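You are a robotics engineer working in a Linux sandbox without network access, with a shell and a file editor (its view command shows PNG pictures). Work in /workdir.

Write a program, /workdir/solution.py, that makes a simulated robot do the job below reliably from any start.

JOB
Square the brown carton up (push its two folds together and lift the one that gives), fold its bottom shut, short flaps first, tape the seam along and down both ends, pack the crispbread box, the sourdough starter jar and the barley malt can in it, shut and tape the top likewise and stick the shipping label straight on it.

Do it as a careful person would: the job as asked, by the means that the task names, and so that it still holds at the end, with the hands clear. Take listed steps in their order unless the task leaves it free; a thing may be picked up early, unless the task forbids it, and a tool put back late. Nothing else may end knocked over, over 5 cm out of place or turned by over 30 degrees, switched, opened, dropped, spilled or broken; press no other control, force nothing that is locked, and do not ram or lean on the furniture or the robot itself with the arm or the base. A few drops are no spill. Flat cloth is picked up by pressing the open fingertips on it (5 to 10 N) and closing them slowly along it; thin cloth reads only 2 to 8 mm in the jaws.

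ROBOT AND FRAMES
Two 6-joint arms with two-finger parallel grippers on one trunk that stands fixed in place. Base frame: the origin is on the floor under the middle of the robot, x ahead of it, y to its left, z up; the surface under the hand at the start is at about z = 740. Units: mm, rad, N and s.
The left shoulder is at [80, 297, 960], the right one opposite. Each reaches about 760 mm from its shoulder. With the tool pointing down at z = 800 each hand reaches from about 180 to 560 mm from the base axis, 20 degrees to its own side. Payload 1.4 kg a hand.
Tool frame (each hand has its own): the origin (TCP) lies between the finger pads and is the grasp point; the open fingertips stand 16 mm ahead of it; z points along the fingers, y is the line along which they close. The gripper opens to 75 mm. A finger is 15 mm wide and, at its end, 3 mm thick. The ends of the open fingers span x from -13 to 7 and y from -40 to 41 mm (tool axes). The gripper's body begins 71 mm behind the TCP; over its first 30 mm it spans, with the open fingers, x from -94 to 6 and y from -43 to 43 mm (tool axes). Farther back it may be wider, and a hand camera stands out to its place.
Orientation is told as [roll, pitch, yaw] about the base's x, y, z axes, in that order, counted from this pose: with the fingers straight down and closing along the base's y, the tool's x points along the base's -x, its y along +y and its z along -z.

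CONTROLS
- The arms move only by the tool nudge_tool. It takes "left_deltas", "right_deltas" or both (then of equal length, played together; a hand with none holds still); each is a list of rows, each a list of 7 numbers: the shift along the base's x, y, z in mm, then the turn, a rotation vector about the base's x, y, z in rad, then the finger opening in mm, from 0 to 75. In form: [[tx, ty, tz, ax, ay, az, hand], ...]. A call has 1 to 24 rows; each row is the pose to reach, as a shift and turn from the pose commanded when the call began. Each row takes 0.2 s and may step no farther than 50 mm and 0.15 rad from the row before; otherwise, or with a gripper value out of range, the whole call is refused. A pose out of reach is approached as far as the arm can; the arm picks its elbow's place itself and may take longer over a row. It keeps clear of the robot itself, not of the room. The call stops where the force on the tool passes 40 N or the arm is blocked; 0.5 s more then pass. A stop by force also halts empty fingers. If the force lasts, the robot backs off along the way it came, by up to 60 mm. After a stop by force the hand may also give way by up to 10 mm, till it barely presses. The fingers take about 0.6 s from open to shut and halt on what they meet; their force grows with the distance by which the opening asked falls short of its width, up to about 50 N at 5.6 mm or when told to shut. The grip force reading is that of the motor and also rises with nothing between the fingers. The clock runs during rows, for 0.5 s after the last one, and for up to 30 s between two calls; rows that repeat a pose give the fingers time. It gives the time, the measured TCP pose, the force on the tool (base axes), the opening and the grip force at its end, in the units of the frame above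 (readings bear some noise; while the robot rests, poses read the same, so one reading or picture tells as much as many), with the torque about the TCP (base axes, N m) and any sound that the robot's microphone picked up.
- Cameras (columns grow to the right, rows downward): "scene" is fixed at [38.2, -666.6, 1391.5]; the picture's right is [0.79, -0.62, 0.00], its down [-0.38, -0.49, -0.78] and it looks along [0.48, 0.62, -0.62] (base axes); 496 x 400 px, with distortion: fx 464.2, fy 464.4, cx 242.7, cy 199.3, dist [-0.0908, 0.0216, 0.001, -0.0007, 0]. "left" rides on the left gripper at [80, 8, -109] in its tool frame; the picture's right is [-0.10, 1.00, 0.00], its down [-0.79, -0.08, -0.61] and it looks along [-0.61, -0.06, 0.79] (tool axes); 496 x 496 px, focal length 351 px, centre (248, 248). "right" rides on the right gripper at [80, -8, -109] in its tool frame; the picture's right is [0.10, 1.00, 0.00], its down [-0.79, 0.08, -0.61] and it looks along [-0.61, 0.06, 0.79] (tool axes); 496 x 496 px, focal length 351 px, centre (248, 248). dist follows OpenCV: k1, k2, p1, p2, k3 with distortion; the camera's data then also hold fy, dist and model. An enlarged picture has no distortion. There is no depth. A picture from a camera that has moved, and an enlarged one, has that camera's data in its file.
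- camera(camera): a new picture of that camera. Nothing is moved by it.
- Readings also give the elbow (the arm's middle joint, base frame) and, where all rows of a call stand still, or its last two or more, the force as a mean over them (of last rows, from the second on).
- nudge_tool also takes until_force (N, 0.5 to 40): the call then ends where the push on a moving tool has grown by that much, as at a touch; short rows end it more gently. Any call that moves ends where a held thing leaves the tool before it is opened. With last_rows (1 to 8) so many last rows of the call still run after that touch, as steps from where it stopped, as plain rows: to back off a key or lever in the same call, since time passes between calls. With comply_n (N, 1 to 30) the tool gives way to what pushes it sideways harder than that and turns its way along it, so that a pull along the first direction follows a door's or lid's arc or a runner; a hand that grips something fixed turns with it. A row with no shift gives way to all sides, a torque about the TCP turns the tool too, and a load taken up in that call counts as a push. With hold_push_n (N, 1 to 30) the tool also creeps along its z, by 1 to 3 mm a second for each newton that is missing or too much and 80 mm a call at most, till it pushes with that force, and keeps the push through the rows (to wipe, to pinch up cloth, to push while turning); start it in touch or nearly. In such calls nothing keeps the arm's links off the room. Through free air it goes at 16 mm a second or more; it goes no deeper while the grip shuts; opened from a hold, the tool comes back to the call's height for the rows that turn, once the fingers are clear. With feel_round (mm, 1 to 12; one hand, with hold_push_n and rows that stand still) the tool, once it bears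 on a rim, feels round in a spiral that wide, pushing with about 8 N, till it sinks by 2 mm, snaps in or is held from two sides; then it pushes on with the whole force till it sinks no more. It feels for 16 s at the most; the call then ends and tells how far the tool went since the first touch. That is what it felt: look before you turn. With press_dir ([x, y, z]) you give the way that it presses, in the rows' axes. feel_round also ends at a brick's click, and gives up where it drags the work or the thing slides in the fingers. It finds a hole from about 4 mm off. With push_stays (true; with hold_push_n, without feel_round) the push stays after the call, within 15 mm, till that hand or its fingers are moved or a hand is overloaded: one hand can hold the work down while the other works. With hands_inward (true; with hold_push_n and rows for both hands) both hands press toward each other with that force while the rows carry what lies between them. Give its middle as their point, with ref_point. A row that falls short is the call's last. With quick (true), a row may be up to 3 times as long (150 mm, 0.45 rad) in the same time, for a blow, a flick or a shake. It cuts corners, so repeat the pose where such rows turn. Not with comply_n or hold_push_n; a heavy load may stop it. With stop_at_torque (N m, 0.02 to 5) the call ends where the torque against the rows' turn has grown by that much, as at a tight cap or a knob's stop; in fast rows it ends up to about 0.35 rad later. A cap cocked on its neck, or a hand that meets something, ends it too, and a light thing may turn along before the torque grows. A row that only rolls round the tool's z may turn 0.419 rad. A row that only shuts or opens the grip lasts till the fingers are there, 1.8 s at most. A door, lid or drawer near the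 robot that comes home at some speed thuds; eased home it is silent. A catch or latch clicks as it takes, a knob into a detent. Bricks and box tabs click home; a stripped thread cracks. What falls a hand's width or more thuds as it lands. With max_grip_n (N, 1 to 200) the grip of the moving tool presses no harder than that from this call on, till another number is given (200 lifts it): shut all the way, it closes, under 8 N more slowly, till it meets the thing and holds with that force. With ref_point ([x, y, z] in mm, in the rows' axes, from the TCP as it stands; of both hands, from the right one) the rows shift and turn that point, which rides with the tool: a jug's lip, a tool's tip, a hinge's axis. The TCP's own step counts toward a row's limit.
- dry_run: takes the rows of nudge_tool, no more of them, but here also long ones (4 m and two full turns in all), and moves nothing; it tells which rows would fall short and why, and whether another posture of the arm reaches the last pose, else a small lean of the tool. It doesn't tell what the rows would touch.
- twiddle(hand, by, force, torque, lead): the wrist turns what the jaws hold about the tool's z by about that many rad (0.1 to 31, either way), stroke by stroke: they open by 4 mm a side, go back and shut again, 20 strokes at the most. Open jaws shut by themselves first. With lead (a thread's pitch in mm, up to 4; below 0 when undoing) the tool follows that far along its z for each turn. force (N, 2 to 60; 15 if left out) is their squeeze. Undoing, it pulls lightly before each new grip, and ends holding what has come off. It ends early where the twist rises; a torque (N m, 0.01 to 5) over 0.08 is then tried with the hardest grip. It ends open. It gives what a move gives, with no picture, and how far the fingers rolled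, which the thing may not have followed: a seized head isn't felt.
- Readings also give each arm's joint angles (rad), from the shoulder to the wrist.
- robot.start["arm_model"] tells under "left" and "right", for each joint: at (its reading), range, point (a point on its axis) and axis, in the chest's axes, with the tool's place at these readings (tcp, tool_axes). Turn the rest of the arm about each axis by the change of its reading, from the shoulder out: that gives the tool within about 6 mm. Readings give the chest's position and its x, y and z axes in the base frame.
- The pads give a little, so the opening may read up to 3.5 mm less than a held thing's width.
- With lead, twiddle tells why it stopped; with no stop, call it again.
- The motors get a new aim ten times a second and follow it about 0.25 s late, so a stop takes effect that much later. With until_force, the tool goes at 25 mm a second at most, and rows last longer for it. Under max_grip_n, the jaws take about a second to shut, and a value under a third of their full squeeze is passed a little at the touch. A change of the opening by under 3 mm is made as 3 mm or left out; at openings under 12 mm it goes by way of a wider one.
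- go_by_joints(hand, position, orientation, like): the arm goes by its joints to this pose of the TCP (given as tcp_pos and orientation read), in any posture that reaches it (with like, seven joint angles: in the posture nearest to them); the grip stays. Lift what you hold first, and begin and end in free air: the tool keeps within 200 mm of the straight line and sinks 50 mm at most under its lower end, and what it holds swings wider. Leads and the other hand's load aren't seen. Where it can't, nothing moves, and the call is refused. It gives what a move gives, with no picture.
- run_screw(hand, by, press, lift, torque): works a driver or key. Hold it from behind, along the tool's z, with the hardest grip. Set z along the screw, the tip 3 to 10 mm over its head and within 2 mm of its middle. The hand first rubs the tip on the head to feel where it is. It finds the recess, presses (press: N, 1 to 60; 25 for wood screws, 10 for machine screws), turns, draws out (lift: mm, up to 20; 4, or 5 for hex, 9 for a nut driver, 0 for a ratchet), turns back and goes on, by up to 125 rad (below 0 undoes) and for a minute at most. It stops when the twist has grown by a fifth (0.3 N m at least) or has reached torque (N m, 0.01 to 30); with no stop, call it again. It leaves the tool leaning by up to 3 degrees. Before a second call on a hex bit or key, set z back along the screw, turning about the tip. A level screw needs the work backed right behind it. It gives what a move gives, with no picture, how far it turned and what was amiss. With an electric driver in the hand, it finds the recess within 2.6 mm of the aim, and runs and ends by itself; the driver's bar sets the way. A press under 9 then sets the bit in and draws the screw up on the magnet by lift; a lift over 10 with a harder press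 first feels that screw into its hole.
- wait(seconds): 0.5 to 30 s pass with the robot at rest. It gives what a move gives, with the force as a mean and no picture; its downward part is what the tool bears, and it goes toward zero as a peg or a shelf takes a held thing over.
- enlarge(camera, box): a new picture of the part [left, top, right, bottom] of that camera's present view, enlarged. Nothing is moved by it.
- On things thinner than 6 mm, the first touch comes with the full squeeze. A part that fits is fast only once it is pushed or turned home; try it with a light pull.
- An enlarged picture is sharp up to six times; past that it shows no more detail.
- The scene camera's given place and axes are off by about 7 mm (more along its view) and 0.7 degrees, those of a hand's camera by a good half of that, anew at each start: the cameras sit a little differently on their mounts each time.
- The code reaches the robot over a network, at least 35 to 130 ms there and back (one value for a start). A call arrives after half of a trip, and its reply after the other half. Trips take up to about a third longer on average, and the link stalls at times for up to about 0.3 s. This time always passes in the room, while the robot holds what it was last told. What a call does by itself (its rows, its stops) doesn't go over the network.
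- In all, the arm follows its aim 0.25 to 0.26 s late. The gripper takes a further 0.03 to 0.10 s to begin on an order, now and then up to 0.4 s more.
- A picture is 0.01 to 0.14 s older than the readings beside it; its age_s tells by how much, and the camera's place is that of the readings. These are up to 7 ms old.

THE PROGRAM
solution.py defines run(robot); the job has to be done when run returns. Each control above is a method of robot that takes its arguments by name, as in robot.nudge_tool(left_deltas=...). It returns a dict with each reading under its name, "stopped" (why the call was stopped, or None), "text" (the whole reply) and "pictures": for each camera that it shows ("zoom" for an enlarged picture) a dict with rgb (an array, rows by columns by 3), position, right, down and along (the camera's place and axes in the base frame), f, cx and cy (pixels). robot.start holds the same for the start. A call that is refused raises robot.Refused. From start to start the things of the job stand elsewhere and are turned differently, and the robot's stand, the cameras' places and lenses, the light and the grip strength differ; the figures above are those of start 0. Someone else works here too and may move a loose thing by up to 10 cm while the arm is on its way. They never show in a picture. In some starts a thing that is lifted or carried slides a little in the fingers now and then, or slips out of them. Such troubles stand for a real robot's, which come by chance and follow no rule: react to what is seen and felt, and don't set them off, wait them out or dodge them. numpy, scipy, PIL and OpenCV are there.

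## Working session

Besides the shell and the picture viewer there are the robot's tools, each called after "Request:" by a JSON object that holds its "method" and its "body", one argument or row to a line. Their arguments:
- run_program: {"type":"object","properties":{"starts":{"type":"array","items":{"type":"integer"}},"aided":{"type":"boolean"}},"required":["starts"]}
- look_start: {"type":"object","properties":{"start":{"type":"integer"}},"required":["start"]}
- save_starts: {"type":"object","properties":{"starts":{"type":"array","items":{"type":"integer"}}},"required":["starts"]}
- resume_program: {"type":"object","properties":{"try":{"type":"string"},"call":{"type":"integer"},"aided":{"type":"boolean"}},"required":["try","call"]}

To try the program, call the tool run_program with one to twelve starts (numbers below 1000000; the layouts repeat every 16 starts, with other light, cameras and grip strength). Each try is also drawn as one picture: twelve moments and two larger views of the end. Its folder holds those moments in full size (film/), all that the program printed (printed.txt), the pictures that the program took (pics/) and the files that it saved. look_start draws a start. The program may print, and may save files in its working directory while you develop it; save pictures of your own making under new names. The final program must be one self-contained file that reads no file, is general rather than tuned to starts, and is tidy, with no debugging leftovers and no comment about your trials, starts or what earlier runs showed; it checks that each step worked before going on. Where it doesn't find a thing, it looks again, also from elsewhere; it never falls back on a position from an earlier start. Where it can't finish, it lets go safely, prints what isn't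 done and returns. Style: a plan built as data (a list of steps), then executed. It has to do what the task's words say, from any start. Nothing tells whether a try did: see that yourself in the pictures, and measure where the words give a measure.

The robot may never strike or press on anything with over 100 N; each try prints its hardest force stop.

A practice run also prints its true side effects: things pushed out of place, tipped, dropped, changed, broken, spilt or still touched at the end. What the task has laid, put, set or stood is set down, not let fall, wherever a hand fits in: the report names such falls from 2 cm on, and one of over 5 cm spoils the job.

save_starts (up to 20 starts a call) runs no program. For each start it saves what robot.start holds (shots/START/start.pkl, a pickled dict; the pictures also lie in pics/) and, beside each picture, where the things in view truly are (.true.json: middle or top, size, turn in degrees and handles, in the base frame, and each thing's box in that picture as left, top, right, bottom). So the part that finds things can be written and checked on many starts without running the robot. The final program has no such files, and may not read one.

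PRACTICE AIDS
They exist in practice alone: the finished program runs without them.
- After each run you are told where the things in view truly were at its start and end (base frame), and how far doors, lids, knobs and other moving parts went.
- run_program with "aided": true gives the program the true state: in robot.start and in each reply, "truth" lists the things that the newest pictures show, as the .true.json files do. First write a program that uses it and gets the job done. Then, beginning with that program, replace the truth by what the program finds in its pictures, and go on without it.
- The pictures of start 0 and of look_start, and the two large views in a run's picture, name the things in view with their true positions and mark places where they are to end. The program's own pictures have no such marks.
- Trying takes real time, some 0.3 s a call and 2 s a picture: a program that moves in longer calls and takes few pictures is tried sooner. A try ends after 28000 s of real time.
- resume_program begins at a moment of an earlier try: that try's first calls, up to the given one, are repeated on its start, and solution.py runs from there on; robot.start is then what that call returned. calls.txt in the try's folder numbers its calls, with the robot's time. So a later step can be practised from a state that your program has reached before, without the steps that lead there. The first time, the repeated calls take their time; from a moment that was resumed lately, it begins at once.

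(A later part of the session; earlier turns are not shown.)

```bash
cd /workdir; ls runs | tail -8; d=$(ls -d runs/088_start5*); awk '/== step 12 /,/== step 14 /' $d/log.txt | cut -c1-210 | head -90
```

```text
083_start3
084_start3
085_start0
085_start5
086_start5
087_start5
088_start5
088_start6
== step 12 after call 288 clock 518.1 real 906 pack the jar
[289]  l tip=[405.6 77.5 956.7] e=[0.0 0.5 0.6] eR=[0.5 -0.2 -0.1] F=[5.1 -2.7 1.4] gap=0.0
[289]  r tip=[427.6 -116.3 938.2] e=[-1.2 -0.7 0.5] eR=[-0.6 -0.2 0.1] F=[5.6 0.8 0.5] gap=0.0
[293] see carton [422.9 -0.6 792.5] yaw 0.4 fold 87 flaps [[90, 90, 90, 90], [0, 0, 0, 0]] | err [0.1 1.8 0.5] 0.2deg fold 87 bb=90 fb=90 lb=96 rb=95 m=0.87 moved 1
[294]  l tip=[389.2 128.8 812.6] e=[-0.7 -1.4 0.1] eR=[-0.2 -0.1 0.2] F=[2.8 -2.0 -2.3] gap=0.0
[294]  r tip=[512.2 -61.7 813.7] e=[2.0 0.6 1.2] eR=[0.2 -0.4 -0.0] F=[-8.4 -0.5 -0.2] gap=0.0
[299] see carton [454.6 36.8 792.5] yaw 32.3 fold 88 flaps [[90, 90, 90, 90], [0, 0, 0, 0]] | err [-1.0 1.5 0.5] 0.3deg fold 87 bb=90 fb=90 lb=95 rb=95? m=0.92 moved 5
[304] see sourdough starter jar [292.8 -281.7 776.0] yaw -65.0 | err [-0.2 0.3 0.0] yaw 66.0 tilt 0 m=0.80 moved 1
[305]  r tip=[295.9 -296.2 784.7] e=[-2.2 -2.6 -1.4] eR=[-0.4 0.4 -0.3] F=[0.4 1.4 2.5] gap=74.9
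[306]  r tip=[301.6 -290.8 785.8] e=[3.2 2.6 -0.2] eR=[0.4 -0.2 0.3] F=[-0.3 0.1 -2.6] gap=74.9
[307]  r tip=[295.6 -294.7 784.9] e=[-2.7 -1.2 -1.2] eR=[-0.1 0.1 0.1] F=[3.7 1.7 -2.4] gap=74.9
[308]  r tip=[295.6 -294.8 785.4] e=[-2.6 -1.3 -0.8] eR=[-0.2 -0.2 -0.0] F=[3.7 2.0 0.2] gap=52.8
[309]  r tip=[300.3 -292.8 817.1] e=[1.9 0.7 0.9] eR=[0.1 -0.9 -0.1] F=[-0.1 0.6 -4.3] gap=52.8
[313] see carton [454.3 36.1 792.5] yaw 32.2 fold 88 flaps [[90, 90, 90, 90], [0, 0, 0, 0]] | err [-1.2 0.9 0.5] 0.3deg fold 87 bb=90 fb=90 lb=95? rb=95 m=0.94 moved 1
   held sourdough starter jar [501.1 73.1 977.1] yaw 32.7 | err [1.1 1.1 -2.9] yaw 164.0 tilt 14 my tilt 13
[314]  r tip=[519.1 82.7 843.5] e=[-1.8 -1.4 0.3] eR=[-0.2 0.8 -0.1] F=[-0.2 0.4 0.5] gap=52.8
[315]  r tip=[509.9 111.2 793.5] e=[-4.3 -3.9 -4.2] eR=[-1.0 1.1 0.1] F=[1.1 0.6 5.6] gap=52.8
[316]  r tip=[508.8 110.4 790.9] e=[-5.3 -4.8 -6.8] eR=[-0.8 1.4 -0.0] F=[-2.4 -1.6 2.0] gap=61.9
[317]  r tip=[508.9 110.3 790.8] e=[-5.3 -4.9 -6.9] eR=[-0.8 1.4 -0.0] F=[-2.5 -1.5 0.7] gap=61.9
[318]  r tip=[516.4 116.2 860.5] e=[2.0 0.8 2.4] eR=[0.7 -0.2 0.0] F=[-0.1 1.3 -3.3] gap=61.9
[319]  r tip=[511.0 75.8 991.2] e=[-0.4 -2.2 -0.4] eR=[-0.3 0.2 -0.1] F=[6.0 4.7 1.2] gap=61.9
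== step 13 after call 319 clock 580.6 real 994 pack the can
[320]  l tip=[271.8 276.2 984.5] e=[-2.7 1.5 -0.8] eR=[0.4 0.3 0.5] F=[2.9 0.2 1.3] gap=74.9
[323] see barley malt can [382.9 -300.4 775.0] yaw -0.0 | err [1.9 2.6 0.0] yaw 63.0 tilt 0 m=0.89 moved 0
[324]  r tip=[394.4 -301.3 781.4] e=[-0.4 -0.8 -1.5] eR=[-0.2 0.4 0.0] F=[-3.7 -0.8 1.3] gap=74.9
[325]  r tip=[394.9 -301.3 781.6] e=[0.1 -0.8 -1.4] eR=[-0.3 0.3 -0.1] F=[-3.3 -0.9 2.8] gap=50.6
[326]  r tip=[397.5 -301.6 813.6] e=[2.5 -1.1 0.4] eR=[-0.3 -0.6 -0.2] F=[0.2 -1.2 -5.4] gap=50.6
[330] see carton [451.7 40.9 792.5] yaw 32.0 fold 88 flaps [[90, 90, 90, 90], [0, 0, 0, 0]] | err [-0.9 0.6 0.5] 0.1deg fold 87 bb=90 fb=90 lb=94? rb=90 m=0.94 moved 5
   held barley malt can [518.4 49.1 978.8] yaw 32.5 | err [1.4 2.1 -0.2] yaw 96.0 tilt 14 my tilt 14
[331]  r tip=[531.6 62.7 841.4] e=[-1.4 -0.8 2.0] eR=[0.0 0.5 -0.1] F=[0.1 -0.4 1.3] gap=50.6
[332]  r tip=[545.2 69.8 821.7] e=[24.0 9.5 30.7] eR=[3.4 -5.6 -1.6] F=[2.0 -0.4 12.5] gap=50.6
TROUBLE 13 Trouble('the barley malt can does not go down') set_down:1458 < pack:2193
[332]  true [452.5 40.3 792.0] ex[85 53  0] ey[  0   0 100] yaw 31.9 fold 87 bbf=90 fbf=90 lbf=94 rbf=90
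Could not pack the can: the barley malt can does not go down.
== recover after call 332
[333]  l tip=[270.1 277.3 983.9] e=[-0.6 0.8 -0.2] eR=[0.3 0.0 0.5] F=[2.6 0.3 1.9] gap=74.9
[334]  l tip=[274.1 276.8 1023.9] e=[3.3 0.3 -0.3] eR=[0.3 -0.5 0.5] F=[-3.1 0.3 -4.0] gap=74.9
[335]  r tip=[546.9 68.5 825.3] e=[1.7 -1.3 3.7] eR=[0.1 -0.5 -0.4] F=[-1.3 -0.2 -3.9] gap=50.6
[336]  r tip=[548.2 69.2 922.1] e=[3.0 -0.7 0.4] eR=[0.3 -0.7 -0.5] F=[-0.3 0.4 -4.8] gap=50.6
[339]  r tip=[396.1 -300.5 784.6] e=[1.2 -0.1 3.1] eR=[0.2 -0.0 0.3] F=[-3.4 0.6 13.2] gap=50.6
[340]  r tip=[388.5 -300.1 775.5] e=[-6.2 0.2 -5.7] eR=[0.2 1.5 0.2] F=[1.0 -0.1 1.5] gap=74.6
[341]  r tip=[388.5 -300.2 775.4] e=[-6.2 0.1 -5.8] eR=[0.2 1.5 0.2] F=[-0.5 1.0 1.9] gap=74.6
[342]  r tip=[366.9 -300.7 826.0] e=[4.7 -0.7 0.1] eR=[0.2 -1.1 0.3] F=[4.2 0.8 -1.2] gap=74.6
[344] see barley malt can [384.0 -299.5 775.0] yaw -0.0 | err [2.0 1.5 0.0] yaw 63.0 tilt 0 m=0.90 moved 1
[349] see carton [452.7 41.8 792.5] yaw 32.1 fold 87 flaps [[90, 90, 90, 90], [0, 0, 0, 0]] | err [-0.8 1.6 0.5] 0.2deg fold 87 bb=90 fb=90 lb=93 rb=90? m=0.89 moved 1
   recovered; held {} packed {'sourdough starter jar'}
== step 13 after call 349 clock 634.0 real 1087 pack the can
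[354] see barley malt can [384.1 -299.2 775.0] yaw -0.0 | err [2.1 1.8 0.0] yaw 63.0 tilt 0 m=0.89 moved 0
[355]  r tip=[394.5 -300.3 782.1] e=[-1.5 -0.9 -0.8] eR=[-0.3 0.5 -0.6] F=[-4.0 -1.2 2.1] gap=74.6
[356]  r tip=[398.0 -298.3 783.3] e=[1.8 0.8 0.3] eR=[0.1 -0.3 0.3] F=[-3.1 2.5 1.7] gap=74.6
[357]  r tip=[395.1 -299.8 782.4] e=[-1.0 -0.5 -0.6] eR=[-0.2 -0.0 0.1] F=[2.9 0.1 -2.8] gap=74.6
[358]  r tip=[394.8 -301.1 782.1] e=[-1.2 -1.8 -0.9] eR=[-0.3 0.1 0.1] F=[3.6 1.1 0.0] gap=50.6
[359]  r tip=[400.3 -301.6 815.1] e=[4.0 -2.4 1.9] eR=[-0.3 -1.0 0.1] F=[0.4 0.6 -5.6] gap=50.6
[363] see carton [452.6 41.2 792.5] yaw 32.1 fold 87 flaps [[90, 90, 90, 90], [0, 0, 0, 0]] | err [-1.0 1.0 0.5] 0.2deg fold 87 bb=90 fb=90 lb=93? rb=90 m=0.94 moved 1
   held barley malt can [516.3 54.5 980.4] yaw 32.2 | err [1.3 1.5 -0.6] yaw 96.0 tilt 15 my tilt 14
[364]  r tip=[539.3 70.4 858.7] e=[6.1 6.7 18.1] eR=[2.0 -1.6 -0.0] F=[-0.3 -0.6 7.5] gap=50.6
TROUBLE 13 Trouble('the barley malt can does not go in') pack:2190
[364]  true [453.5 40.3 792.0] ex[85 53  0] ey[  0   0 100] yaw 31.9 fold 87 bbf=90 fbf=90 lbf=93 rbf=90
Could not pack the can: the barley malt can does not go in.
== recover after call 364
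[365]  l tip=[271.4 275.7 983.6] e=[-0.5 0.4 -0.3] eR=[0.2 0.1 0.3] F=[2.6 0.5 1.9] gap=74.9
[366]  l tip=[274.7 275.5 1023.3] e=[2.6 0.1 -0.6] eR=[0.2 -0.4 0.4] F=[-3.4 -0.2 -3.8] gap=74.9
[367]  r tip=[540.5 71.8 862.3] e=[0.5 1.0 3.4] eR=[0.4 -0.1 0.2] F=[-0.4 0.3 -2.9] gap=50.6
[368]  r tip=[544.3 75.1 966.5] e=[4.1 4.1 7.3] eR=[1.5 -1.2 0.1] F=[-8.1 -6.1 -4.2] gap=50.6
[372]  r tip=[391.1 -300.9 781.1] e=[-3.6 -1.6 -0.9] eR=[-0.4 0.5 -0.3] F=[-2.9 1.4 7.3] gap=50.6
[373]  r tip=[388.5 -301.1 776.9] e=[-6.0 -1.8 -4.9] eR=[-0.4 1.3 -0.2] F=[-0.4 1.4 0.5] gap=74.6
[374]  r tip=[388.5 -301.2 776.8] e=[-6.0 -1.9 -5.0] eR=[-0.4 1.3 -0.2] F=[-0.4 0.5 1.7] gap=74.6
[375]  r tip=[366.0 -301.8 828.5] e=[4.1 -2.6 2.2] eR=[-0.5 -1.1 -0.2] F=[4.6 -0.4 -1.3] gap=74.6
[377] see barley malt can [380.4 -300.8 775.0] yaw -0.0 | err [1.4 2.2 0.0] yaw 63.0 tilt 0 m=0.92 moved 4
[382] see carton [452.7 41.8 792.5] yaw 32.1 fold 87 flaps [[90, 90, 90, 90], [0, 0, 0, 0]] | err [-0.9 1.5 0.5] 0.1deg fold 87 bb=90 fb=90 lb=93 rb=90? m=0.89 moved 1
   recovered; held {} packed {'sourdough starter jar'}
== step 13 after call 382 clock 695.5 real 1188 pack the can
[387] see barley malt can [380.5 -300.7 775.0] yaw -0.0 | err [1.5 2.3 0.0] yaw 63.0 tilt 0 m=0.90 moved 0
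[388]  r tip=[391.1 -302.4 781.7] e=[-1.4 -1.6 -1.2] eR=[-0.1 0.3 -0.4] F=[-3.1 -1.4 2.6] gap=74.6
[389]  r tip=[394.2 -299.2 783.3] e=[1.6 1.3 0.2] eR=[0.5 -0.2 0.2] F=[-3.4 0.1 2.1] gap=74.6
[390]  r tip=[388.6 -301.1 780.5] e=[-3.9 -0.4 -2.5] eR=[-0.1 0.4 -0.1] F=[3.8 -1.4 -2.2] gap=74.6
[391]  r tip=[388.5 -301.1 780.5] e=[-4.0 -0.4 -2.4] eR=[-0.3 0.4 -0.3] F=[3.0 -1.3 -0.3] gap=50.9
  [392] >> stopped in row 5 (right hand): the held thing left the tool; the commanded pose is now the measured one
[392]  r tip=[401.0 -301.4 819.6] e=[0.0 0.0 0.0] eR=[0.0 0.0 0.0] F=[-0.7 -0.5 0.8] gap=0.0
TROUBLE 13 Trouble('stopped in row 5 (right hand): the held thing left the tool') run:472 < run_stages:2513 < lift:1235 < pack:2180
[392]  true [453.5 40.3 792.0] ex[85 53  0] ey[  0   0 100] yaw 31.9 fold 87 bbf=90 fbf=90? lbf=93 rbf=90?
Could not pack the can: stopped in row 5 (right hand): the held thing left the tool.
== recover after call 392
[393]  l tip=[272.7 274.1 984.1] e=[-0.3 -0.4 -0.0] eR=[-0.1 0.0 -0.2] F=[0.8 0.3 2.5] gap=74.9
[394]  l tip=[282.7 273.4 1023.8] e=[9.3 -1.1 -0.5] eR=[-0.2 -1.5 -0.1] F=[-3.4 0.6 -4.0] gap=74.9
[395]  r tip=[401.5 -301.2 820.1] e=[0.5 0.1 0.4] eR=[-0.0 -0.2 -0.0] F=[-0.4 -0.2 -0.2] gap=0.0
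[396]  r tip=[368.0 -301.4 905.2] e=[4.4 -0.5 3.6] eR=[-0.1 -1.2 -0.1] F=[0.2 0.2 -3.0] gap=0.0
[401] see carton [452.8 41.7 792.5] yaw 32.1 fold 87 flaps [[90, 90, 90, 90], [0, 0, 0, 0]] | err [-0.7 1.5 0.5] 0.1deg fold 87 bb=90 fb=90 lb=93 rb=90? m=0.88 moved 0
   recovered; held {} packed {'sourdough starter jar', 'barley malt can'}
== step 13 after call 401 clock 726.9 real 1226 pack the can
```

```bash
cd /workdir; d=$(ls -d runs/088_start5*); awk '/== step 17 /,/== step 18 /' $d/log.txt | cut -c1-190 | head -48; echo; awk '/== step 8 /,/== step 9 /' $d/log.txt | cut -c1-190 | head -48
```

```text
== step 17 after call 486 clock 879.4 real 1505 tape the top
[490] see carton [450.9 41.8 792.5] yaw 33.1 fold 87 flaps [[90, 90, 90, 90], [50, 92, 53, 92]] | err [-0.3 0.5 0.5] 0.1deg fold 87 bb=90 bt=53 fb=90 ft=50 lb=92 lt=94 rb=90? rt=89 m=0.89 mo
   fits [np.float64(0.79), np.float64(0.79), np.float64(0.31)]
[492] in left tape gun [637.2 163.8 1034.2] yaw -114.4 | err [-0.8 -1.2 1.2] yaw -116.0 tilt 87 my tilt 87.0 grip at [-43.7 -18.3 4.7] change [-0.9 0.0 -3.5] [-0.0 -1.7 0.0] m=0.79 doubt [1.
[496]  r tip=[386.7 -1.8 842.2] e=[-8.6 -7.2 -4.1] eR=[-1.8 1.6 -0.1] F=[-2.3 -0.6 27.3] gap=50.9
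  [498] >> heard: rip
[498]  l tip=[615.7 114.7 975.5] e=[6.7 -5.2 -2.8] eR=[-0.7 -0.9 -0.2] F=[12.1 2.8 -5.1] gap=21.8
  [499] >> heard: rip
[500]  l tip=[601.1 104.5 1040.2] e=[9.4 -4.1 -0.1] eR=[-0.6 -1.4 -0.5] F=[8.7 0.1 -3.8] gap=21.8
[502]  l tip=[544.3 86.5 1015.9] e=[40.7 35.2 -25.5] eR=[8.4 -7.1 7.4] F=[13.3 4.6 -5.3] gap=22.1
[506]  r tip=[397.8 5.4 889.5] e=[2.0 -0.2 2.5] eR=[-0.0 -0.7 -0.7] F=[-0.8 -0.6 -1.3] gap=50.4
[507]  r tip=[398.0 5.9 891.1] e=[2.2 0.2 4.0] eR=[0.1 -0.7 -0.6] F=[0.6 0.4 -3.0] gap=0.0
  [509] >> heard: snap
[510]  l tip=[333.4 -46.8 975.0] e=[10.4 19.5 -47.7] eR=[7.4 4.6 2.5] F=[3.4 3.0 0.8] gap=21.8
[514]  r tip=[452.2 -38.5 774.0] e=[-33.1 -31.9 -70.2] eR=[-11.8 8.4 -2.1] F=[-0.9 -0.4 2.3] gap=0.0
[515]  l tip=[308.9 -72.0 980.9] e=[3.8 6.1 -37.6] eR=[5.1 3.5 -0.3] F=[1.3 1.1 1.0] gap=21.8
[516]  l tip=[289.3 -89.0 974.6] e=[19.1 12.0 -8.6] eR=[4.5 -2.6 2.8] F=[1.3 3.5 0.5] gap=21.8
[517]  l tip=[289.7 -88.9 978.1] e=[20.0 12.4 -6.8] eR=[4.3 -3.6 3.1] F=[1.7 3.4 -7.9] gap=21.8
[518]  l tip=[289.1 -89.1 981.4] e=[20.0 12.6 -5.2] eR=[4.2 -4.0 3.2] F=[1.4 3.0 -7.4] gap=21.8
[519]  l tip=[289.0 -89.6 982.7] e=[20.5 12.4 -5.4] eR=[4.6 -4.2 3.0] F=[2.7 3.6 -8.4] gap=21.8
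[520]  l tip=[289.8 -88.7 983.9] e=[21.7 13.6 -5.7] eR=[4.6 -4.5 3.3] F=[0.1 2.6 -7.0] gap=21.8
[521]  l tip=[291.4 -88.5 985.2] e=[23.6 14.0 -5.8] eR=[4.7 -4.5 3.8] F=[2.0 2.3 -9.4] gap=21.8
[522]  l tip=[292.7 -88.1 986.7] e=[25.4 14.7 -5.7] eR=[4.8 -4.6 4.0] F=[0.9 2.6 -7.7] gap=21.8
[523]  l tip=[293.5 -86.7 988.1] e=[26.6 16.4 -5.6] eR=[5.0 -4.7 4.2] F=[2.9 3.3 -8.0] gap=21.8
TROUBLE 17 Trouble('the roller does not come over the near edge') finish:2079 < tape:2114
[523]  true [293.6 -109.4 792.0] ex[67 75  0] ey[  0   0 100] yaw 48.2 fold 88 bbf=90 btf=54 fbf=90 ftf=56 lbf=92? ltf=94 rbf=90 rtf=89
Could not tape the top: the roller does not come over the near edge.
== recover after call 523
[524]  l tip=[302.8 -84.4 985.2] e=[9.1 2.1 -3.0] eR=[0.8 -1.2 0.8] F=[-1.2 1.1 -1.6] gap=21.8
[525]  l tip=[301.0 -92.4 1091.2] e=[7.7 -5.5 2.6] eR=[-1.1 -1.4 -1.3] F=[0.1 -1.6 -7.3] gap=21.8
[528]  r tip=[445.4 -48.2 763.8] e=[-4.4 -6.8 -6.9] eR=[-2.4 0.3 0.8] F=[1.8 0.2 1.8] gap=0.0
[529]  r tip=[449.7 -71.0 859.0] e=[1.6 0.1 1.0] eR=[0.3 -0.5 -0.2] F=[-0.6 1.5 -2.7] gap=0.0
[532] see carton NOT FOUND; expected carton [450.9 41.8 792.5] yaw 33.1 fold 87 flaps [[90, 90, 90, 90], [90, 90, 90, 90]] | err [157.2 151.2 0.5] 15.1deg fold 88 bb=90 bt=53 fb=90 ft=53 lb=
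[532] find carton m=0.54
   recovered; held {'left': 'tape gun'} packed {'crispbread box', 'sourdough starter jar', 'barley malt can'}
== step 16 after call 532 clock 961.3 real 1733 fetch the tape gun for the top
[535]  r tip=[237.1 -325.1 949.9] e=[-1.6 -0.7 0.8] eR=[-0.4 0.2 -0.4] F=[2.1 -0.9 1.6] gap=60.0
   fits [np.float64(0.46), np.float64(0.34), np.float64(0.46)]
[540] in left tape gun [494.4 -139.0 1075.3] yaw 9.6 | err [0.4 0.0 -0.7] yaw 10.0 tilt 94 my tilt 94.8 grip at [-43.8 -18.3 3.8] change [0.3 -0.0 -5.7] [0.0 8.6 0.0] m=0.46 doubt [2.2 2.1 0
[541]  r tip=[412.7 -140.9 1126.9] e=[-1.0 0.2 0.4] eR=[-0.3 0.2 0.0] F=[4.3 -3.1 1.6] gap=60.0
[542]  r tip=[413.2 -141.1 1127.1] e=[-0.5 0.0 0.6] eR=[-0.2 0.3 -0.0] F=[4.0 -3.6 2.2] gap=21.8
[544]  l tip=[449.6 -164.7 1091.6] e=[7.5 -3.8 3.8] eR=[-1.0 -1.8 -1.6] F=[-2.1 2.4 0.0] gap=21.8
[544]  r tip=[412.7 -141.2 1126.3] e=[-1.0 -0.0 -0.2] eR=[-0.3 0.3 -0.3] F=[4.2 -2.4 -2.8] gap=21.8
[545]  l tip=[449.3 -164.9 1092.2] e=[7.2 -4.0 4.4] eR=[-1.0 -1.8 -1.5] F=[-0.7 0.2 -0.3] gap=59.8
[546]  l tip=[440.4 -97.2 1100.4] e=[8.7 -4.6 2.2] eR=[-0.9 -1.5 -1.1] F=[4.9 -3.4 0.9] gap=59.8
   fits [np.float64(0.62), np.float64(0.46), np.float64(0.33)]
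[552] in right tape gun [608.1 -267.9 797.9] yaw -10.4 | err [-1.9 3.1 0.9] yaw -10.0 tilt 1 my tilt 1.3 grip at [-104.5 -18.3 -0.9] change [0.1 0.0 -2.2] [0.0 0.4 0.0] m=0.62 doubt [1.4 1.5
[553]  r tip=[518.0 -269.4 789.6] e=[-0.1 -1.4 2.8] eR=[-0.5 0.2 -0.2] F=[0.2 -1.1 0.2] gap=21.8

== step 8 after call 209 clock 367.1 real 601 tape the bottom
[213] see carton [449.4 32.5 865.7] yaw -149.8 fold 87 flaps [[51, 92, 53, 92], [0, 0, 0, 0]] | err [-0.0 1.5 -0.3] 0.0deg fold 87 bb=53 fb=51 lb=96 rb=95 m=0.89 moved 1
   fits [np.float64(0.84), np.float64(0.85), np.float64(0.85)]
[215] in left tape gun [634.5 140.0 1101.5] yaw -140.0 | err [0.5 1.0 -0.5] yaw -143.0 tilt 89 my tilt 88.9 grip at [-49.5 -18.3 2.1] change [-0.7 -0.0 -0.9] [-0.0 -1.1 0.0] m=0.85 doubt [1.
[219]  r tip=[384.5 -6.3 916.6] e=[-7.5 -5.4 -3.1] eR=[-1.6 1.5 0.3] F=[-1.3 -0.7 27.0] gap=50.4
  [221] >> heard: rip
[221]  l tip=[612.3 104.7 1059.7] e=[1.7 -0.3 2.4] eR=[0.1 -0.4 -0.0] F=[12.8 2.9 -2.7] gap=21.8
  [222] >> heard: rip
[223]  l tip=[591.4 92.8 1121.3] e=[-0.2 -1.2 2.1] eR=[0.2 -0.0 0.0] F=[8.9 -0.7 -0.7] gap=21.8
  [224] >> heard: rip
  [225] >> heard: rip, rip
[225]  l tip=[497.9 39.5 1123.1] e=[0.2 0.1 1.6] eR=[-0.4 -0.1 -0.1] F=[5.2 -0.4 5.2] gap=21.8
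[229]  r tip=[395.1 0.3 963.2] e=[2.6 1.0 2.8] eR=[0.5 -1.0 -0.1] F=[0.0 0.3 -3.1] gap=50.2
[230]  r tip=[393.3 -1.1 962.6] e=[0.9 -0.4 2.4] eR=[-0.0 -0.7 -0.1] F=[-0.7 -0.9 -2.9] gap=0.0
  [232] >> heard: rip, rip, rip
  [233] >> heard: rip
[233]  l tip=[306.5 -73.0 1107.0] e=[-3.5 -3.1 3.4] eR=[-1.0 0.6 -0.6] F=[1.2 0.3 4.4] gap=21.8
[237]  r tip=[474.5 -14.5 918.6] e=[-7.9 0.5 -1.5] eR=[0.7 2.3 0.2] F=[2.5 -2.3 21.8] gap=0.0
[238]  l tip=[289.5 -83.5 1101.2] e=[-2.4 -3.1 2.7] eR=[-0.9 0.3 -0.5] F=[0.5 0.1 2.3] gap=21.8
[240]  l tip=[255.5 -102.6 1062.9] e=[0.6 -0.6 1.5] eR=[-0.3 0.3 0.1] F=[1.1 1.1 -0.4] gap=21.8
  [241] >> heard: rip
[241]  l tip=[256.6 -101.9 1028.8] e=[1.1 -0.2 1.1] eR=[0.0 0.0 0.4] F=[-3.8 -1.3 -0.2] gap=21.8
  [242] >> heard: snap
[242]  l tip=[249.9 -107.3 1177.6] e=[0.8 -2.0 7.1] eR=[-1.8 -0.4 -0.2] F=[-2.1 2.9 -7.5] gap=21.8
[245]  r tip=[482.2 -10.1 964.6] e=[-0.6 4.7 4.1] eR=[1.6 0.2 0.1] F=[1.0 -0.2 -1.6] gap=0.0
== step 9 after call 246 clock 442.1 real 770 put the tape gun back after the bottom
```

```bash
cd /workdir; grep -H "stopped in row" runs/0[6-8]*/log.txt | cut -c1-200 | tail -30; d=$(ls -d runs/088_start5*); awk '/== step 14 /,/== step 17 /' $d/log.txt | grep " l tip" | cut -c1-130 | head -40; ls $d | head -20; sed -n 390,394p $d/calls.txt | cut -c1-250
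```

```text
runs/070_start4/log.txt:  [356] >> stopped in row 2 (right hand): the force on the tool passed its limit at 40 N (the readings are from after the stop); the commanded pose is now the measured one
runs/070_start4/log.txt:<run_path>.Trouble: stopped in row 2 (right hand): the force on the tool passed its limit at 40 N (the readings are from after the stop)
runs/083_start0/log.txt:  [294] >> stopped in row 7 (left hand): the held thing left the tool; the commanded pose is now the measured one
runs/083_start0/log.txt:<run_path>.Trouble: stopped in row 7 (left hand): the held thing left the tool
runs/083_start2/log.txt:  [390] >> stopped in row 2 (right hand): the arm was blocked (hand on something outside); the commanded pose is now the measured one
runs/083_start2/log.txt:<run_path>.Trouble: stopped in row 2 (right hand): the arm was blocked (hand on something outside)
runs/085_start0/log.txt:  [168] >> stopped in row 3 (right hand): the arm was blocked (hand on something outside); the commanded pose is now the measured one
runs/085_start0/log.txt:TROUBLE 6 Trouble('stopped in row 3 (right hand): the arm was blocked (hand on something outside)') run:469 < run_stages:2484 < fold_second_long_flap:1884 < fold_long_flaps:190
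runs/085_start0/log.txt:Could not fold the long bottom flaps: stopped in row 3 (right hand): the arm was blocked (hand on something outside).
runs/085_start0/log.txt:  [188] >> stopped in row 2 (right hand): the arm was blocked (hand on something outside); the commanded pose is now the measured one
runs/085_start0/log.txt:TROUBLE 6 Trouble('stopped in row 2 (right hand): the arm was blocked (hand on something outside)') run:469 < run_stages:2484 < fold_second_long_flap:1884 < fold_long_flaps:190
runs/085_start0/log.txt:Could not fold the long bottom flaps: stopped in row 2 (right hand): the arm was blocked (hand on something outside).
runs/085_start0/log.txt:  [208] >> stopped in row 2 (right hand): the arm was blocked (hand on something outside); the commanded pose is now the measured one
runs/085_start0/log.txt:TROUBLE 6 Trouble('stopped in row 2 (right hand): the arm was blocked (hand on something outside)') run:469 < run_stages:2484 < fold_second_long_flap:1884 < fold_long_flaps:190
runs/085_start0/log.txt:Could not fold the long bottom flaps: stopped in row 2 (right hand): the arm was blocked (hand on something outside).
runs/085_start0/log.txt:  [238] >> stopped in row 2 (right hand): the arm was blocked (hand on something outside); the commanded pose is now the measured one
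runs/085_start0/log.txt:TROUBLE 6 Trouble('stopped in row 2 (right hand): the arm was blocked (hand on something outside)') run:469 < run_stages:2484 < fold_second_long_flap:1884 < fold_long_flaps:190
runs/085_start0/log.txt:Could not fold the long bottom flaps: stopped in row 2 (right hand): the arm was blocked (hand on something outside).
runs/085_start5/log.txt:  [202] >> stopped in row 2 (right hand): the force on the tool passed its limit at 43 N (the readings are from after the stop) (hand on the robot's body); the commanded pose i
runs/085_start5/log.txt:TROUBLE 4 Trouble("stopped in row 2 (right hand): the force on the tool passed its limit at 43 N (the readings are from after the stop) (hand on the robot's bod run:469 < run_s
runs/085_start5/log.txt:Could not stand the carton bottom up: stopped in row 2 (right hand): the force on the tool passed its limit at 43 N (the readings are from after the stop) (hand on the robot's 
runs/085_start5/log.txt:  [219] >> stopped in row 4 (right hand): the force on the tool passed its limit at 45 N (the readings are from after the stop) (hand on the robot's body); the commanded pose i
runs/085_start5/log.txt:TROUBLE 4 Trouble("stopped in row 4 (right hand): the force on the tool passed its limit at 45 N (the readings are from after the stop) (hand on the robot's bod run:469 < run_s
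runs/085_start5/log.txt:Could not stand the carton bottom up: stopped in row 4 (right hand): the force on the tool passed its limit at 45 N (the readings are from after the stop) (hand on the robot's 
runs/088_start5/log.txt:  [392] >> stopped in row 5 (right hand): the held thing left the tool; the commanded pose is now the measured one
runs/088_start5/log.txt:TROUBLE 13 Trouble('stopped in row 5 (right hand): the held thing left the tool') run:472 < run_stages:2513 < lift:1235 < pack:2180
runs/088_start5/log.txt:Could not pack the can: stopped in row 5 (right hand): the held thing left the tool.
[406]  l tip=[299.8 359.2 773.6] e=[4.5 -5.3 -2.0] eR=[-0.1 -0.8 -1.1] F=[-0.4 -1.3 2.5] gap=74.9
[407]  l tip=[301.5 367.6 776.1] e=[6.0 2.7 0.4] eR=[0.9 -1.3 -0.3] F=[0.6 -0.2 -4.3] gap=74.9
[408]  l tip=[298.2 365.2 776.0] e=[3.0 0.5 0.5] eR=[0.2 -0.4 -0.4] F=[0.3 -0.9 -3.0] gap=74.9
[409]  l tip=[298.5 364.7 776.8] e=[3.3 0.1 1.3] eR=[-0.1 -0.4 -0.3] F=[0.9 -0.4 0.2] gap=42.7
[410]  l tip=[296.3 363.7 806.2] e=[1.1 -0.9 0.8] eR=[-0.3 -0.2 -0.2] F=[0.2 -0.5 -3.8] gap=42.7
[415]  l tip=[430.5 48.1 834.7] e=[4.9 -2.6 -0.2] eR=[-0.6 -0.3 -1.2] F=[0.1 -0.2 0.6] gap=42.7
[416]  l tip=[442.1 54.2 795.1] e=[4.6 -3.9 10.2] eR=[-0.8 -0.6 -1.3] F=[-1.7 -1.3 10.0] gap=42.7
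[417]  l tip=[442.2 54.3 795.0] e=[4.7 -3.7 10.1] eR=[-0.8 -0.5 -1.1] F=[-0.8 -0.9 9.2] gap=55.7
[418]  l tip=[442.3 54.3 794.9] e=[4.8 -3.7 10.0] eR=[-0.8 -0.5 -1.1] F=[-1.7 -1.4 9.8] gap=55.7
[419]  l tip=[447.7 52.8 845.8] e=[10.0 -5.1 0.8] eR=[-1.5 -1.5 -1.4] F=[-0.8 -0.8 -2.5] gap=55.7
[420]  l tip=[428.1 54.7 981.6] e=[6.8 -2.9 -0.2] eR=[-0.8 -1.2 -1.3] F=[3.9 -2.2 2.6] gap=55.7
[426]  l tip=[531.4 105.0 835.9] e=[7.4 1.0 3.4] eR=[0.5 -1.1 -0.7] F=[-1.1 0.2 10.5] gap=69.6
[429]  l tip=[532.3 105.7 837.6] e=[8.9 2.0 -1.6] eR=[1.5 -1.6 -0.6] F=[-5.0 -0.9 16.9] gap=69.6
[437]  l tip=[533.8 106.9 837.8] e=[10.3 3.1 -1.3] eR=[2.3 -2.0 -0.4] F=[-4.6 0.6 16.6] gap=69.6
[440]  l tip=[571.7 145.0 919.4] e=[11.4 -5.1 4.8] eR=[-1.3 -2.1 -1.4] F=[-7.8 1.3 -2.0] gap=69.6
[443]  l tip=[568.1 145.9 916.4] e=[8.0 -4.3 2.0] eR=[-1.1 -1.2 -1.5] F=[-7.6 0.6 -1.9] gap=0.0
[449]  l tip=[423.1 45.5 849.1] e=[7.9 -3.6 1.7] eR=[0.3 -1.7 0.4] F=[2.7 -2.9 10.7] gap=0.0
[453]  l tip=[397.0 84.0 924.2] e=[8.0 -6.9 1.8] eR=[0.5 -2.0 -0.6] F=[4.5 -4.4 1.0] gap=0.0
[473]  l tip=[244.8 320.6 950.7] e=[5.7 -3.6 1.4] eR=[0.1 -1.1 -1.0] F=[3.5 -0.5 1.6] gap=60.0
[479]  l tip=[442.6 -161.8 1100.4] e=[7.3 -4.5 0.9] eR=[-0.9 -1.4 -1.2] F=[-4.9 4.7 -1.6] gap=60.0
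[480]  l tip=[440.0 -163.3 1095.8] e=[4.6 -6.0 -3.5] eR=[-0.1 -0.2 -0.7] F=[6.3 -4.0 0.7] gap=60.0
[481]  l tip=[438.1 -158.0 1097.4] e=[2.4 -0.7 -1.8] eR=[0.2 0.2 0.3] F=[5.8 -4.0 0.4] gap=60.0
[482]  l tip=[438.1 -157.4 1096.3] e=[2.3 -0.1 -2.9] eR=[0.3 0.4 0.6] F=[4.2 -3.8 0.8] gap=21.8
[484]  l tip=[438.2 -157.0 1095.5] e=[2.4 0.3 -3.7] eR=[0.3 0.6 0.7] F=[4.4 -3.4 -3.8] gap=21.8
calls.txt
film
film.png
find025_feeder.pkl
find532_carton.pkl
log.txt
pics
printed.txt
see061.jpg
see064.jpg
see076.jpg
see079.jpg
see090.jpg
see094.jpg
see099.jpg
see107.jpg
see112.jpg
see128.jpg
see133.jpg
see140.jpg
390 710.6 s nudge_tool
391 712.0 s nudge_tool
392 714.2 s nudge_tool
393 715.2 s nudge_tool
394 716.6 s nudge_tool
```

```bash
cd /workdir; d=$(ls -d runs/088_start6*); awk '/== step 3 /,/== step 6 /' $d/log.txt | cut -c1-200 | head -60; grep -h "see carton" runs/08[3-8]*/log.txt | awk '{for(i=1;i<=NF;i++) if($i=="fold"){printf "%s ", $(i+1); break}}' | cut -c1-1500
```

```text
== step 3 after call 75 clock 118.9 real 186 square the carton up
[76]  l tip=[405.7 8.1 908.8] e=[-3.2 -3.4 -1.1] eR=[-1.0 0.9 -0.9] F=[0.4 0.2 -3.3] gap=0.0
[76]  r tip=[376.5 -160.6 892.0] e=[1.7 0.7 0.5] eR=[0.2 -0.3 0.2] F=[4.8 0.6 0.0] gap=40.0
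[80] see carton [453.7 -73.5 746.1] yaw -89.8 fold 2 flaps [[0, 0, 0, 0], [0, 0, 0, 0]] | err [0.5 -0.4 -0.5] 0.4deg fold 2  m=0.95 moved 0
[81]  l tip=[453.0 120.5 748.2] e=[-0.0 1.1 1.2] eR=[-0.4 0.3 0.2] F=[0.3 1.0 2.6] gap=0.0
[81]  r tip=[453.5 -251.8 759.8] e=[0.5 -0.7 0.3] eR=[0.4 -0.0 -0.1] F=[0.1 -1.4 3.2] gap=40.0
[82]  l tip=[452.7 112.6 742.6] e=[-0.3 0.0 0.6] eR=[0.1 0.0 0.1] F=[-7.1 9.2 4.8] gap=0.0
[82]  r tip=[451.2 -238.4 759.4] e=[-1.6 2.6 -0.1] eR=[0.5 0.3 0.5] F=[3.9 -6.9 -2.4] gap=40.3
[84]  l tip=[452.0 111.7 741.5] e=[-1.1 -1.0 -0.5] eR=[0.6 -0.1 -0.2] F=[-5.5 21.8 3.7] gap=0.0
[84]  r tip=[449.2 -235.4 759.0] e=[-3.5 5.7 -0.5] eR=[0.3 0.4 0.7] F=[2.3 -19.5 -2.1] gap=41.4
[85]  l tip=[452.5 111.5 742.1] e=[-0.6 -1.1 0.1] eR=[0.4 -0.0 -0.1] F=[-4.6 19.5 4.5] gap=0.0
[85]  r tip=[452.5 -216.8 829.2] e=[-0.4 12.6 21.3] eR=[3.6 0.3 -0.2] F=[-0.2 -16.7 3.6] gap=40.7
[90]  l tip=[454.6 204.0 914.9] e=[1.7 1.6 4.8] eR=[-0.2 -0.6 -0.2] F=[-0.8 -0.9 -1.9] gap=0.0
[90]  r tip=[456.0 -100.0 958.8] e=[3.3 1.8 3.4] eR=[0.7 -1.1 0.3] F=[0.0 0.7 -2.3] gap=40.0
[94] see carton [452.2 -25.3 817.9] yaw -89.1 fold 82 flaps [[0, 0, 0, 0], [0, 0, 0, 0]] | err [0.4 -0.2 -0.1] 0.3deg fold 82  m=0.91 moved 20
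== step 4 after call 94 clock 161.8 real 255 stand the carton bottom up
[95]  l tip=[403.5 73.0 985.3] e=[-1.3 0.7 3.4] eR=[0.1 -0.3 -0.4] F=[-1.6 0.5 -3.3] gap=0.0
[95]  r tip=[390.1 -104.5 965.4] e=[1.3 -0.3 1.8] eR=[-0.1 -0.4 0.1] F=[4.3 0.9 1.0] gap=0.0
[99] see carton [452.6 -24.9 817.9] yaw -88.9 fold 83 flaps [[0, 0, 0, 0], [0, 0, 0, 0]] | err [0.8 0.2 -0.0] 0.0deg fold 82  m=0.89 moved 1
[102]  l tip=[454.6 145.5 913.0] e=[-0.4 -2.6 4.1] eR=[-1.6 -0.2 -0.1] F=[-2.1 -1.4 -3.1] gap=0.0
[102]  r tip=[455.8 -146.6 911.4] e=[0.8 1.7 2.5] eR=[1.0 -0.1 -0.2] F=[1.2 0.9 -2.9] gap=0.0
[106] see carton [436.7 0.2 865.7] yaw -81.9 fold 65 flaps [[51, 0, -1, 0], [0, 0, 0, 0]] | err [0.4 0.3 -0.3] 0.5deg fold 65  m=0.78 moved 18
== step 5 after call 106 clock 189.2 real 299 fold the short bottom flaps
[107]  l tip=[379.7 56.6 1031.7] e=[-2.5 1.3 2.3] eR=[0.2 -0.1 -0.4] F=[-0.2 0.7 -2.6] gap=61.8
[107]  r tip=[390.3 -100.2 1011.2] e=[-0.6 -0.5 0.2] eR=[-0.3 -0.1 -0.3] F=[3.4 0.7 1.4] gap=62.2
[111] see carton [435.9 1.0 865.7] yaw -81.6 fold 65 flaps [[51, 0, -1, 0], [0, 0, 0, 0]] | err [-0.4 1.1 -0.3] 0.2deg fold 65  m=0.91 moved 1
[112]  l tip=[396.9 142.8 923.0] e=[6.0 42.1 21.6] eR=[8.6 -2.9 1.8] F=[0.5 6.8 17.2] gap=61.0
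[112]  r tip=[429.9 -127.7 923.1] e=[-4.0 -43.7 21.5] eR=[-8.6 -0.8 -1.4] F=[0.8 -6.0 16.3] gap=61.4
[113]  l tip=[408.9 136.8 877.9] e=[12.7 20.2 17.0] eR=[3.5 -3.0 2.3] F=[0.1 5.4 11.0] gap=15.5
[113]  r tip=[427.8 -123.2 879.3] e=[-0.7 -23.4 18.5] eR=[-3.3 -0.2 -0.7] F=[-1.8 -7.0 5.6] gap=15.5
[114]  l tip=[407.7 132.8 876.2] e=[11.6 16.5 15.3] eR=[2.3 -2.5 2.1] F=[2.6 6.1 8.0] gap=0.0
[114]  r tip=[427.8 -121.0 879.1] e=[-0.8 -21.3 18.3] eR=[-2.8 -0.2 -0.5] F=[-2.6 -6.8 3.0] gap=0.0
TROUBLE 5 Trouble('the fingers have not pinched the short flap against its wall') crease:1849 < fold_short_flaps:1858
[115]  true [443.5 -4.5 866.0] ex[ 90 -43   0] ey[   0    0 -100] yaw -25.5 fold 61 bbf=-5 fbf=-5 lbf=10 rbf=11
Could not fold the short bottom flaps: the fingers have not pinched the short flap against its wall.
== recover after call 115
[116]  l tip=[393.0 101.8 1009.9] e=[-0.8 0.9 -0.1] eR=[0.2 0.1 0.3] F=[3.5 -2.5 1.6] gap=62.2
[117]  l tip=[375.2 106.1 1067.1] e=[2.2 0.0 0.9] eR=[-0.4 -0.5 0.3] F=[-2.2 4.0 -3.6] gap=62.2
[118]  r tip=[431.4 -82.1 1012.6] e=[-0.6 -0.5 1.0] eR=[-0.2 0.0 -0.1] F=[-0.5 0.0 -2.7] gap=61.4
[122] see carton NOT FOUND; expected carton [435.9 1.0 865.7] yaw -81.6 fold 65 flaps [[51, 0, -1, 0], [0, 0, 0, 0]] | err [-7.6 5.5 -0.3] 56.1deg fold 61 bb=-5 fb=-5 lb=10 rb=11
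   recovered; held {} packed set()
== step 5 after call 122 clock 218.1 real 353 fold the short bottom flaps
[123]  l tip=[342.7 73.7 1011.8] e=[-0.4 -0.9 0.7] eR=[-0.1 -0.1 -0.6] F=[5.3 -2.5 2.2] gap=0.0
[123]  r tip=[374.4 -99.2 1010.9] e=[0.1 0.9 -0.2] eR=[0.4 -0.0 0.3] F=[4.6 1.6 2.3] gap=0.0
[127] see carton [442.8 -4.3 865.7] yaw -26.3 fold 61 flaps [[54, 0, -9, 0], [0, 0, 0, 0]] | err [-0.6 0.3 -0.3] 0.7deg fold 61 bb=-5 fb=-5 lb=10 rb=11 m=0.83 moved 1
  !! left room -1.07 q 0.36 1.37 0.24 1.94 0.72 -1.53
  !! right room -0.29 q 1.05 0.63 1.51 1.17 2.48 2.35
[127]  l tip=[489.1 96.6 894.5] e=[-1.9 0.4 -1.1] eR=[0.1 0.4 -0.0] F=[-6.4 1.2 -1.0] gap=0.0
[127]  r tip=[396.7 -104.3 894.3] e=[0.1 -0.7 -1.4] eR=[-0.0 0.1 -0.2] F=[4.6 1.1 0.1] gap=0.0
TROUBLE 5 Trouble('the left hand cannot reach [518.  50. 888.]') rows_for:427 < rows_for:2412 < run:451 < run_stages:2513 < bring_round:1799 < fold_short_flaps:1856
[127]  true [443.5 -4.5 866.0] ex[ 90 -43   0] ey[   0    0 -100] yaw -25.5 fold 61 bbf=-5 fbf=-5 lbf=10 rbf=11
Could not fold the short bottom flaps: the left hand cannot reach [518.  50. 888.].
== recover after call 127
[128]  l tip=[488.5 96.6 894.3] e=[-0.6 -0.1 -0.3] eR=[0.0 0.0 0.0] F=[3.7 0.6 0.7] gap=0.0
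[129]  l tip=[474.4 140.6 967.0] e=[0.1 -1.0 0.6] eR=[-0.1 -0.4 -0.2] F=[-1.5 -1.4 -3.6] gap=0.0
[130]  r tip=[396.3 -104.2 893.9] e=[-0.2 -0.1 -0.4] eR=[0.0 -0.0 0.1] F=[0.3 0.2 1.8] gap=0.0
[131]  r tip=[353.7 -120.3 966.4] e=[1.5 0.7 0.3] eR=[0.2 -0.7 -0.0] F=[1.6 -0.4 -2.5] gap=0.0
[135] see carton [444.1 -3.6 865.7] yaw -25.6 fold 61 flaps [[-6, 0, -5, 0], [0, 0, 0, 0]] | err [0.7 0.9 -0.3] 0.1deg fold 61 bb=-5 fb=-5 lb=10 rb=11 m=0.77 moved 1
   recovered; held {} packed set()
== step 5 after call 135 clock 244.2 real 388 fold the short bottom flaps
2 2 2 2 84 83 80 80 87 87 87 87 89 89 89 89 88 89 88 89 2 2 2 2 83 83 80 80 87 88 87 87 89 89 90 2 2 2 2 82 82 84 84 87 87 87 87 89 89 89 89 89 89 89 89 89 90 89 89 2 2 2 2 84 83 88 89 87 87 88 87 88 88 88 87 88 2 2 2 2 74 74 74 73 87 87 79 79 87 87 87 87 88 88 88 88 88 88 88 88 2 2 2 2 84 83 83 83 89 83 84 83 84 83 83 78 83 2 2 2 2 84 84 83 83 87 87 87 87 87 87 87 87 87 87 88 88 88 87 87 87 87 87 88 88 87 87 87 87 87 2 2 2 2 82 83 65 65 65 61 61 61 79 79 87 87 88 88 88 88 88 88 87 88 87 87 87 87 87 87 
```

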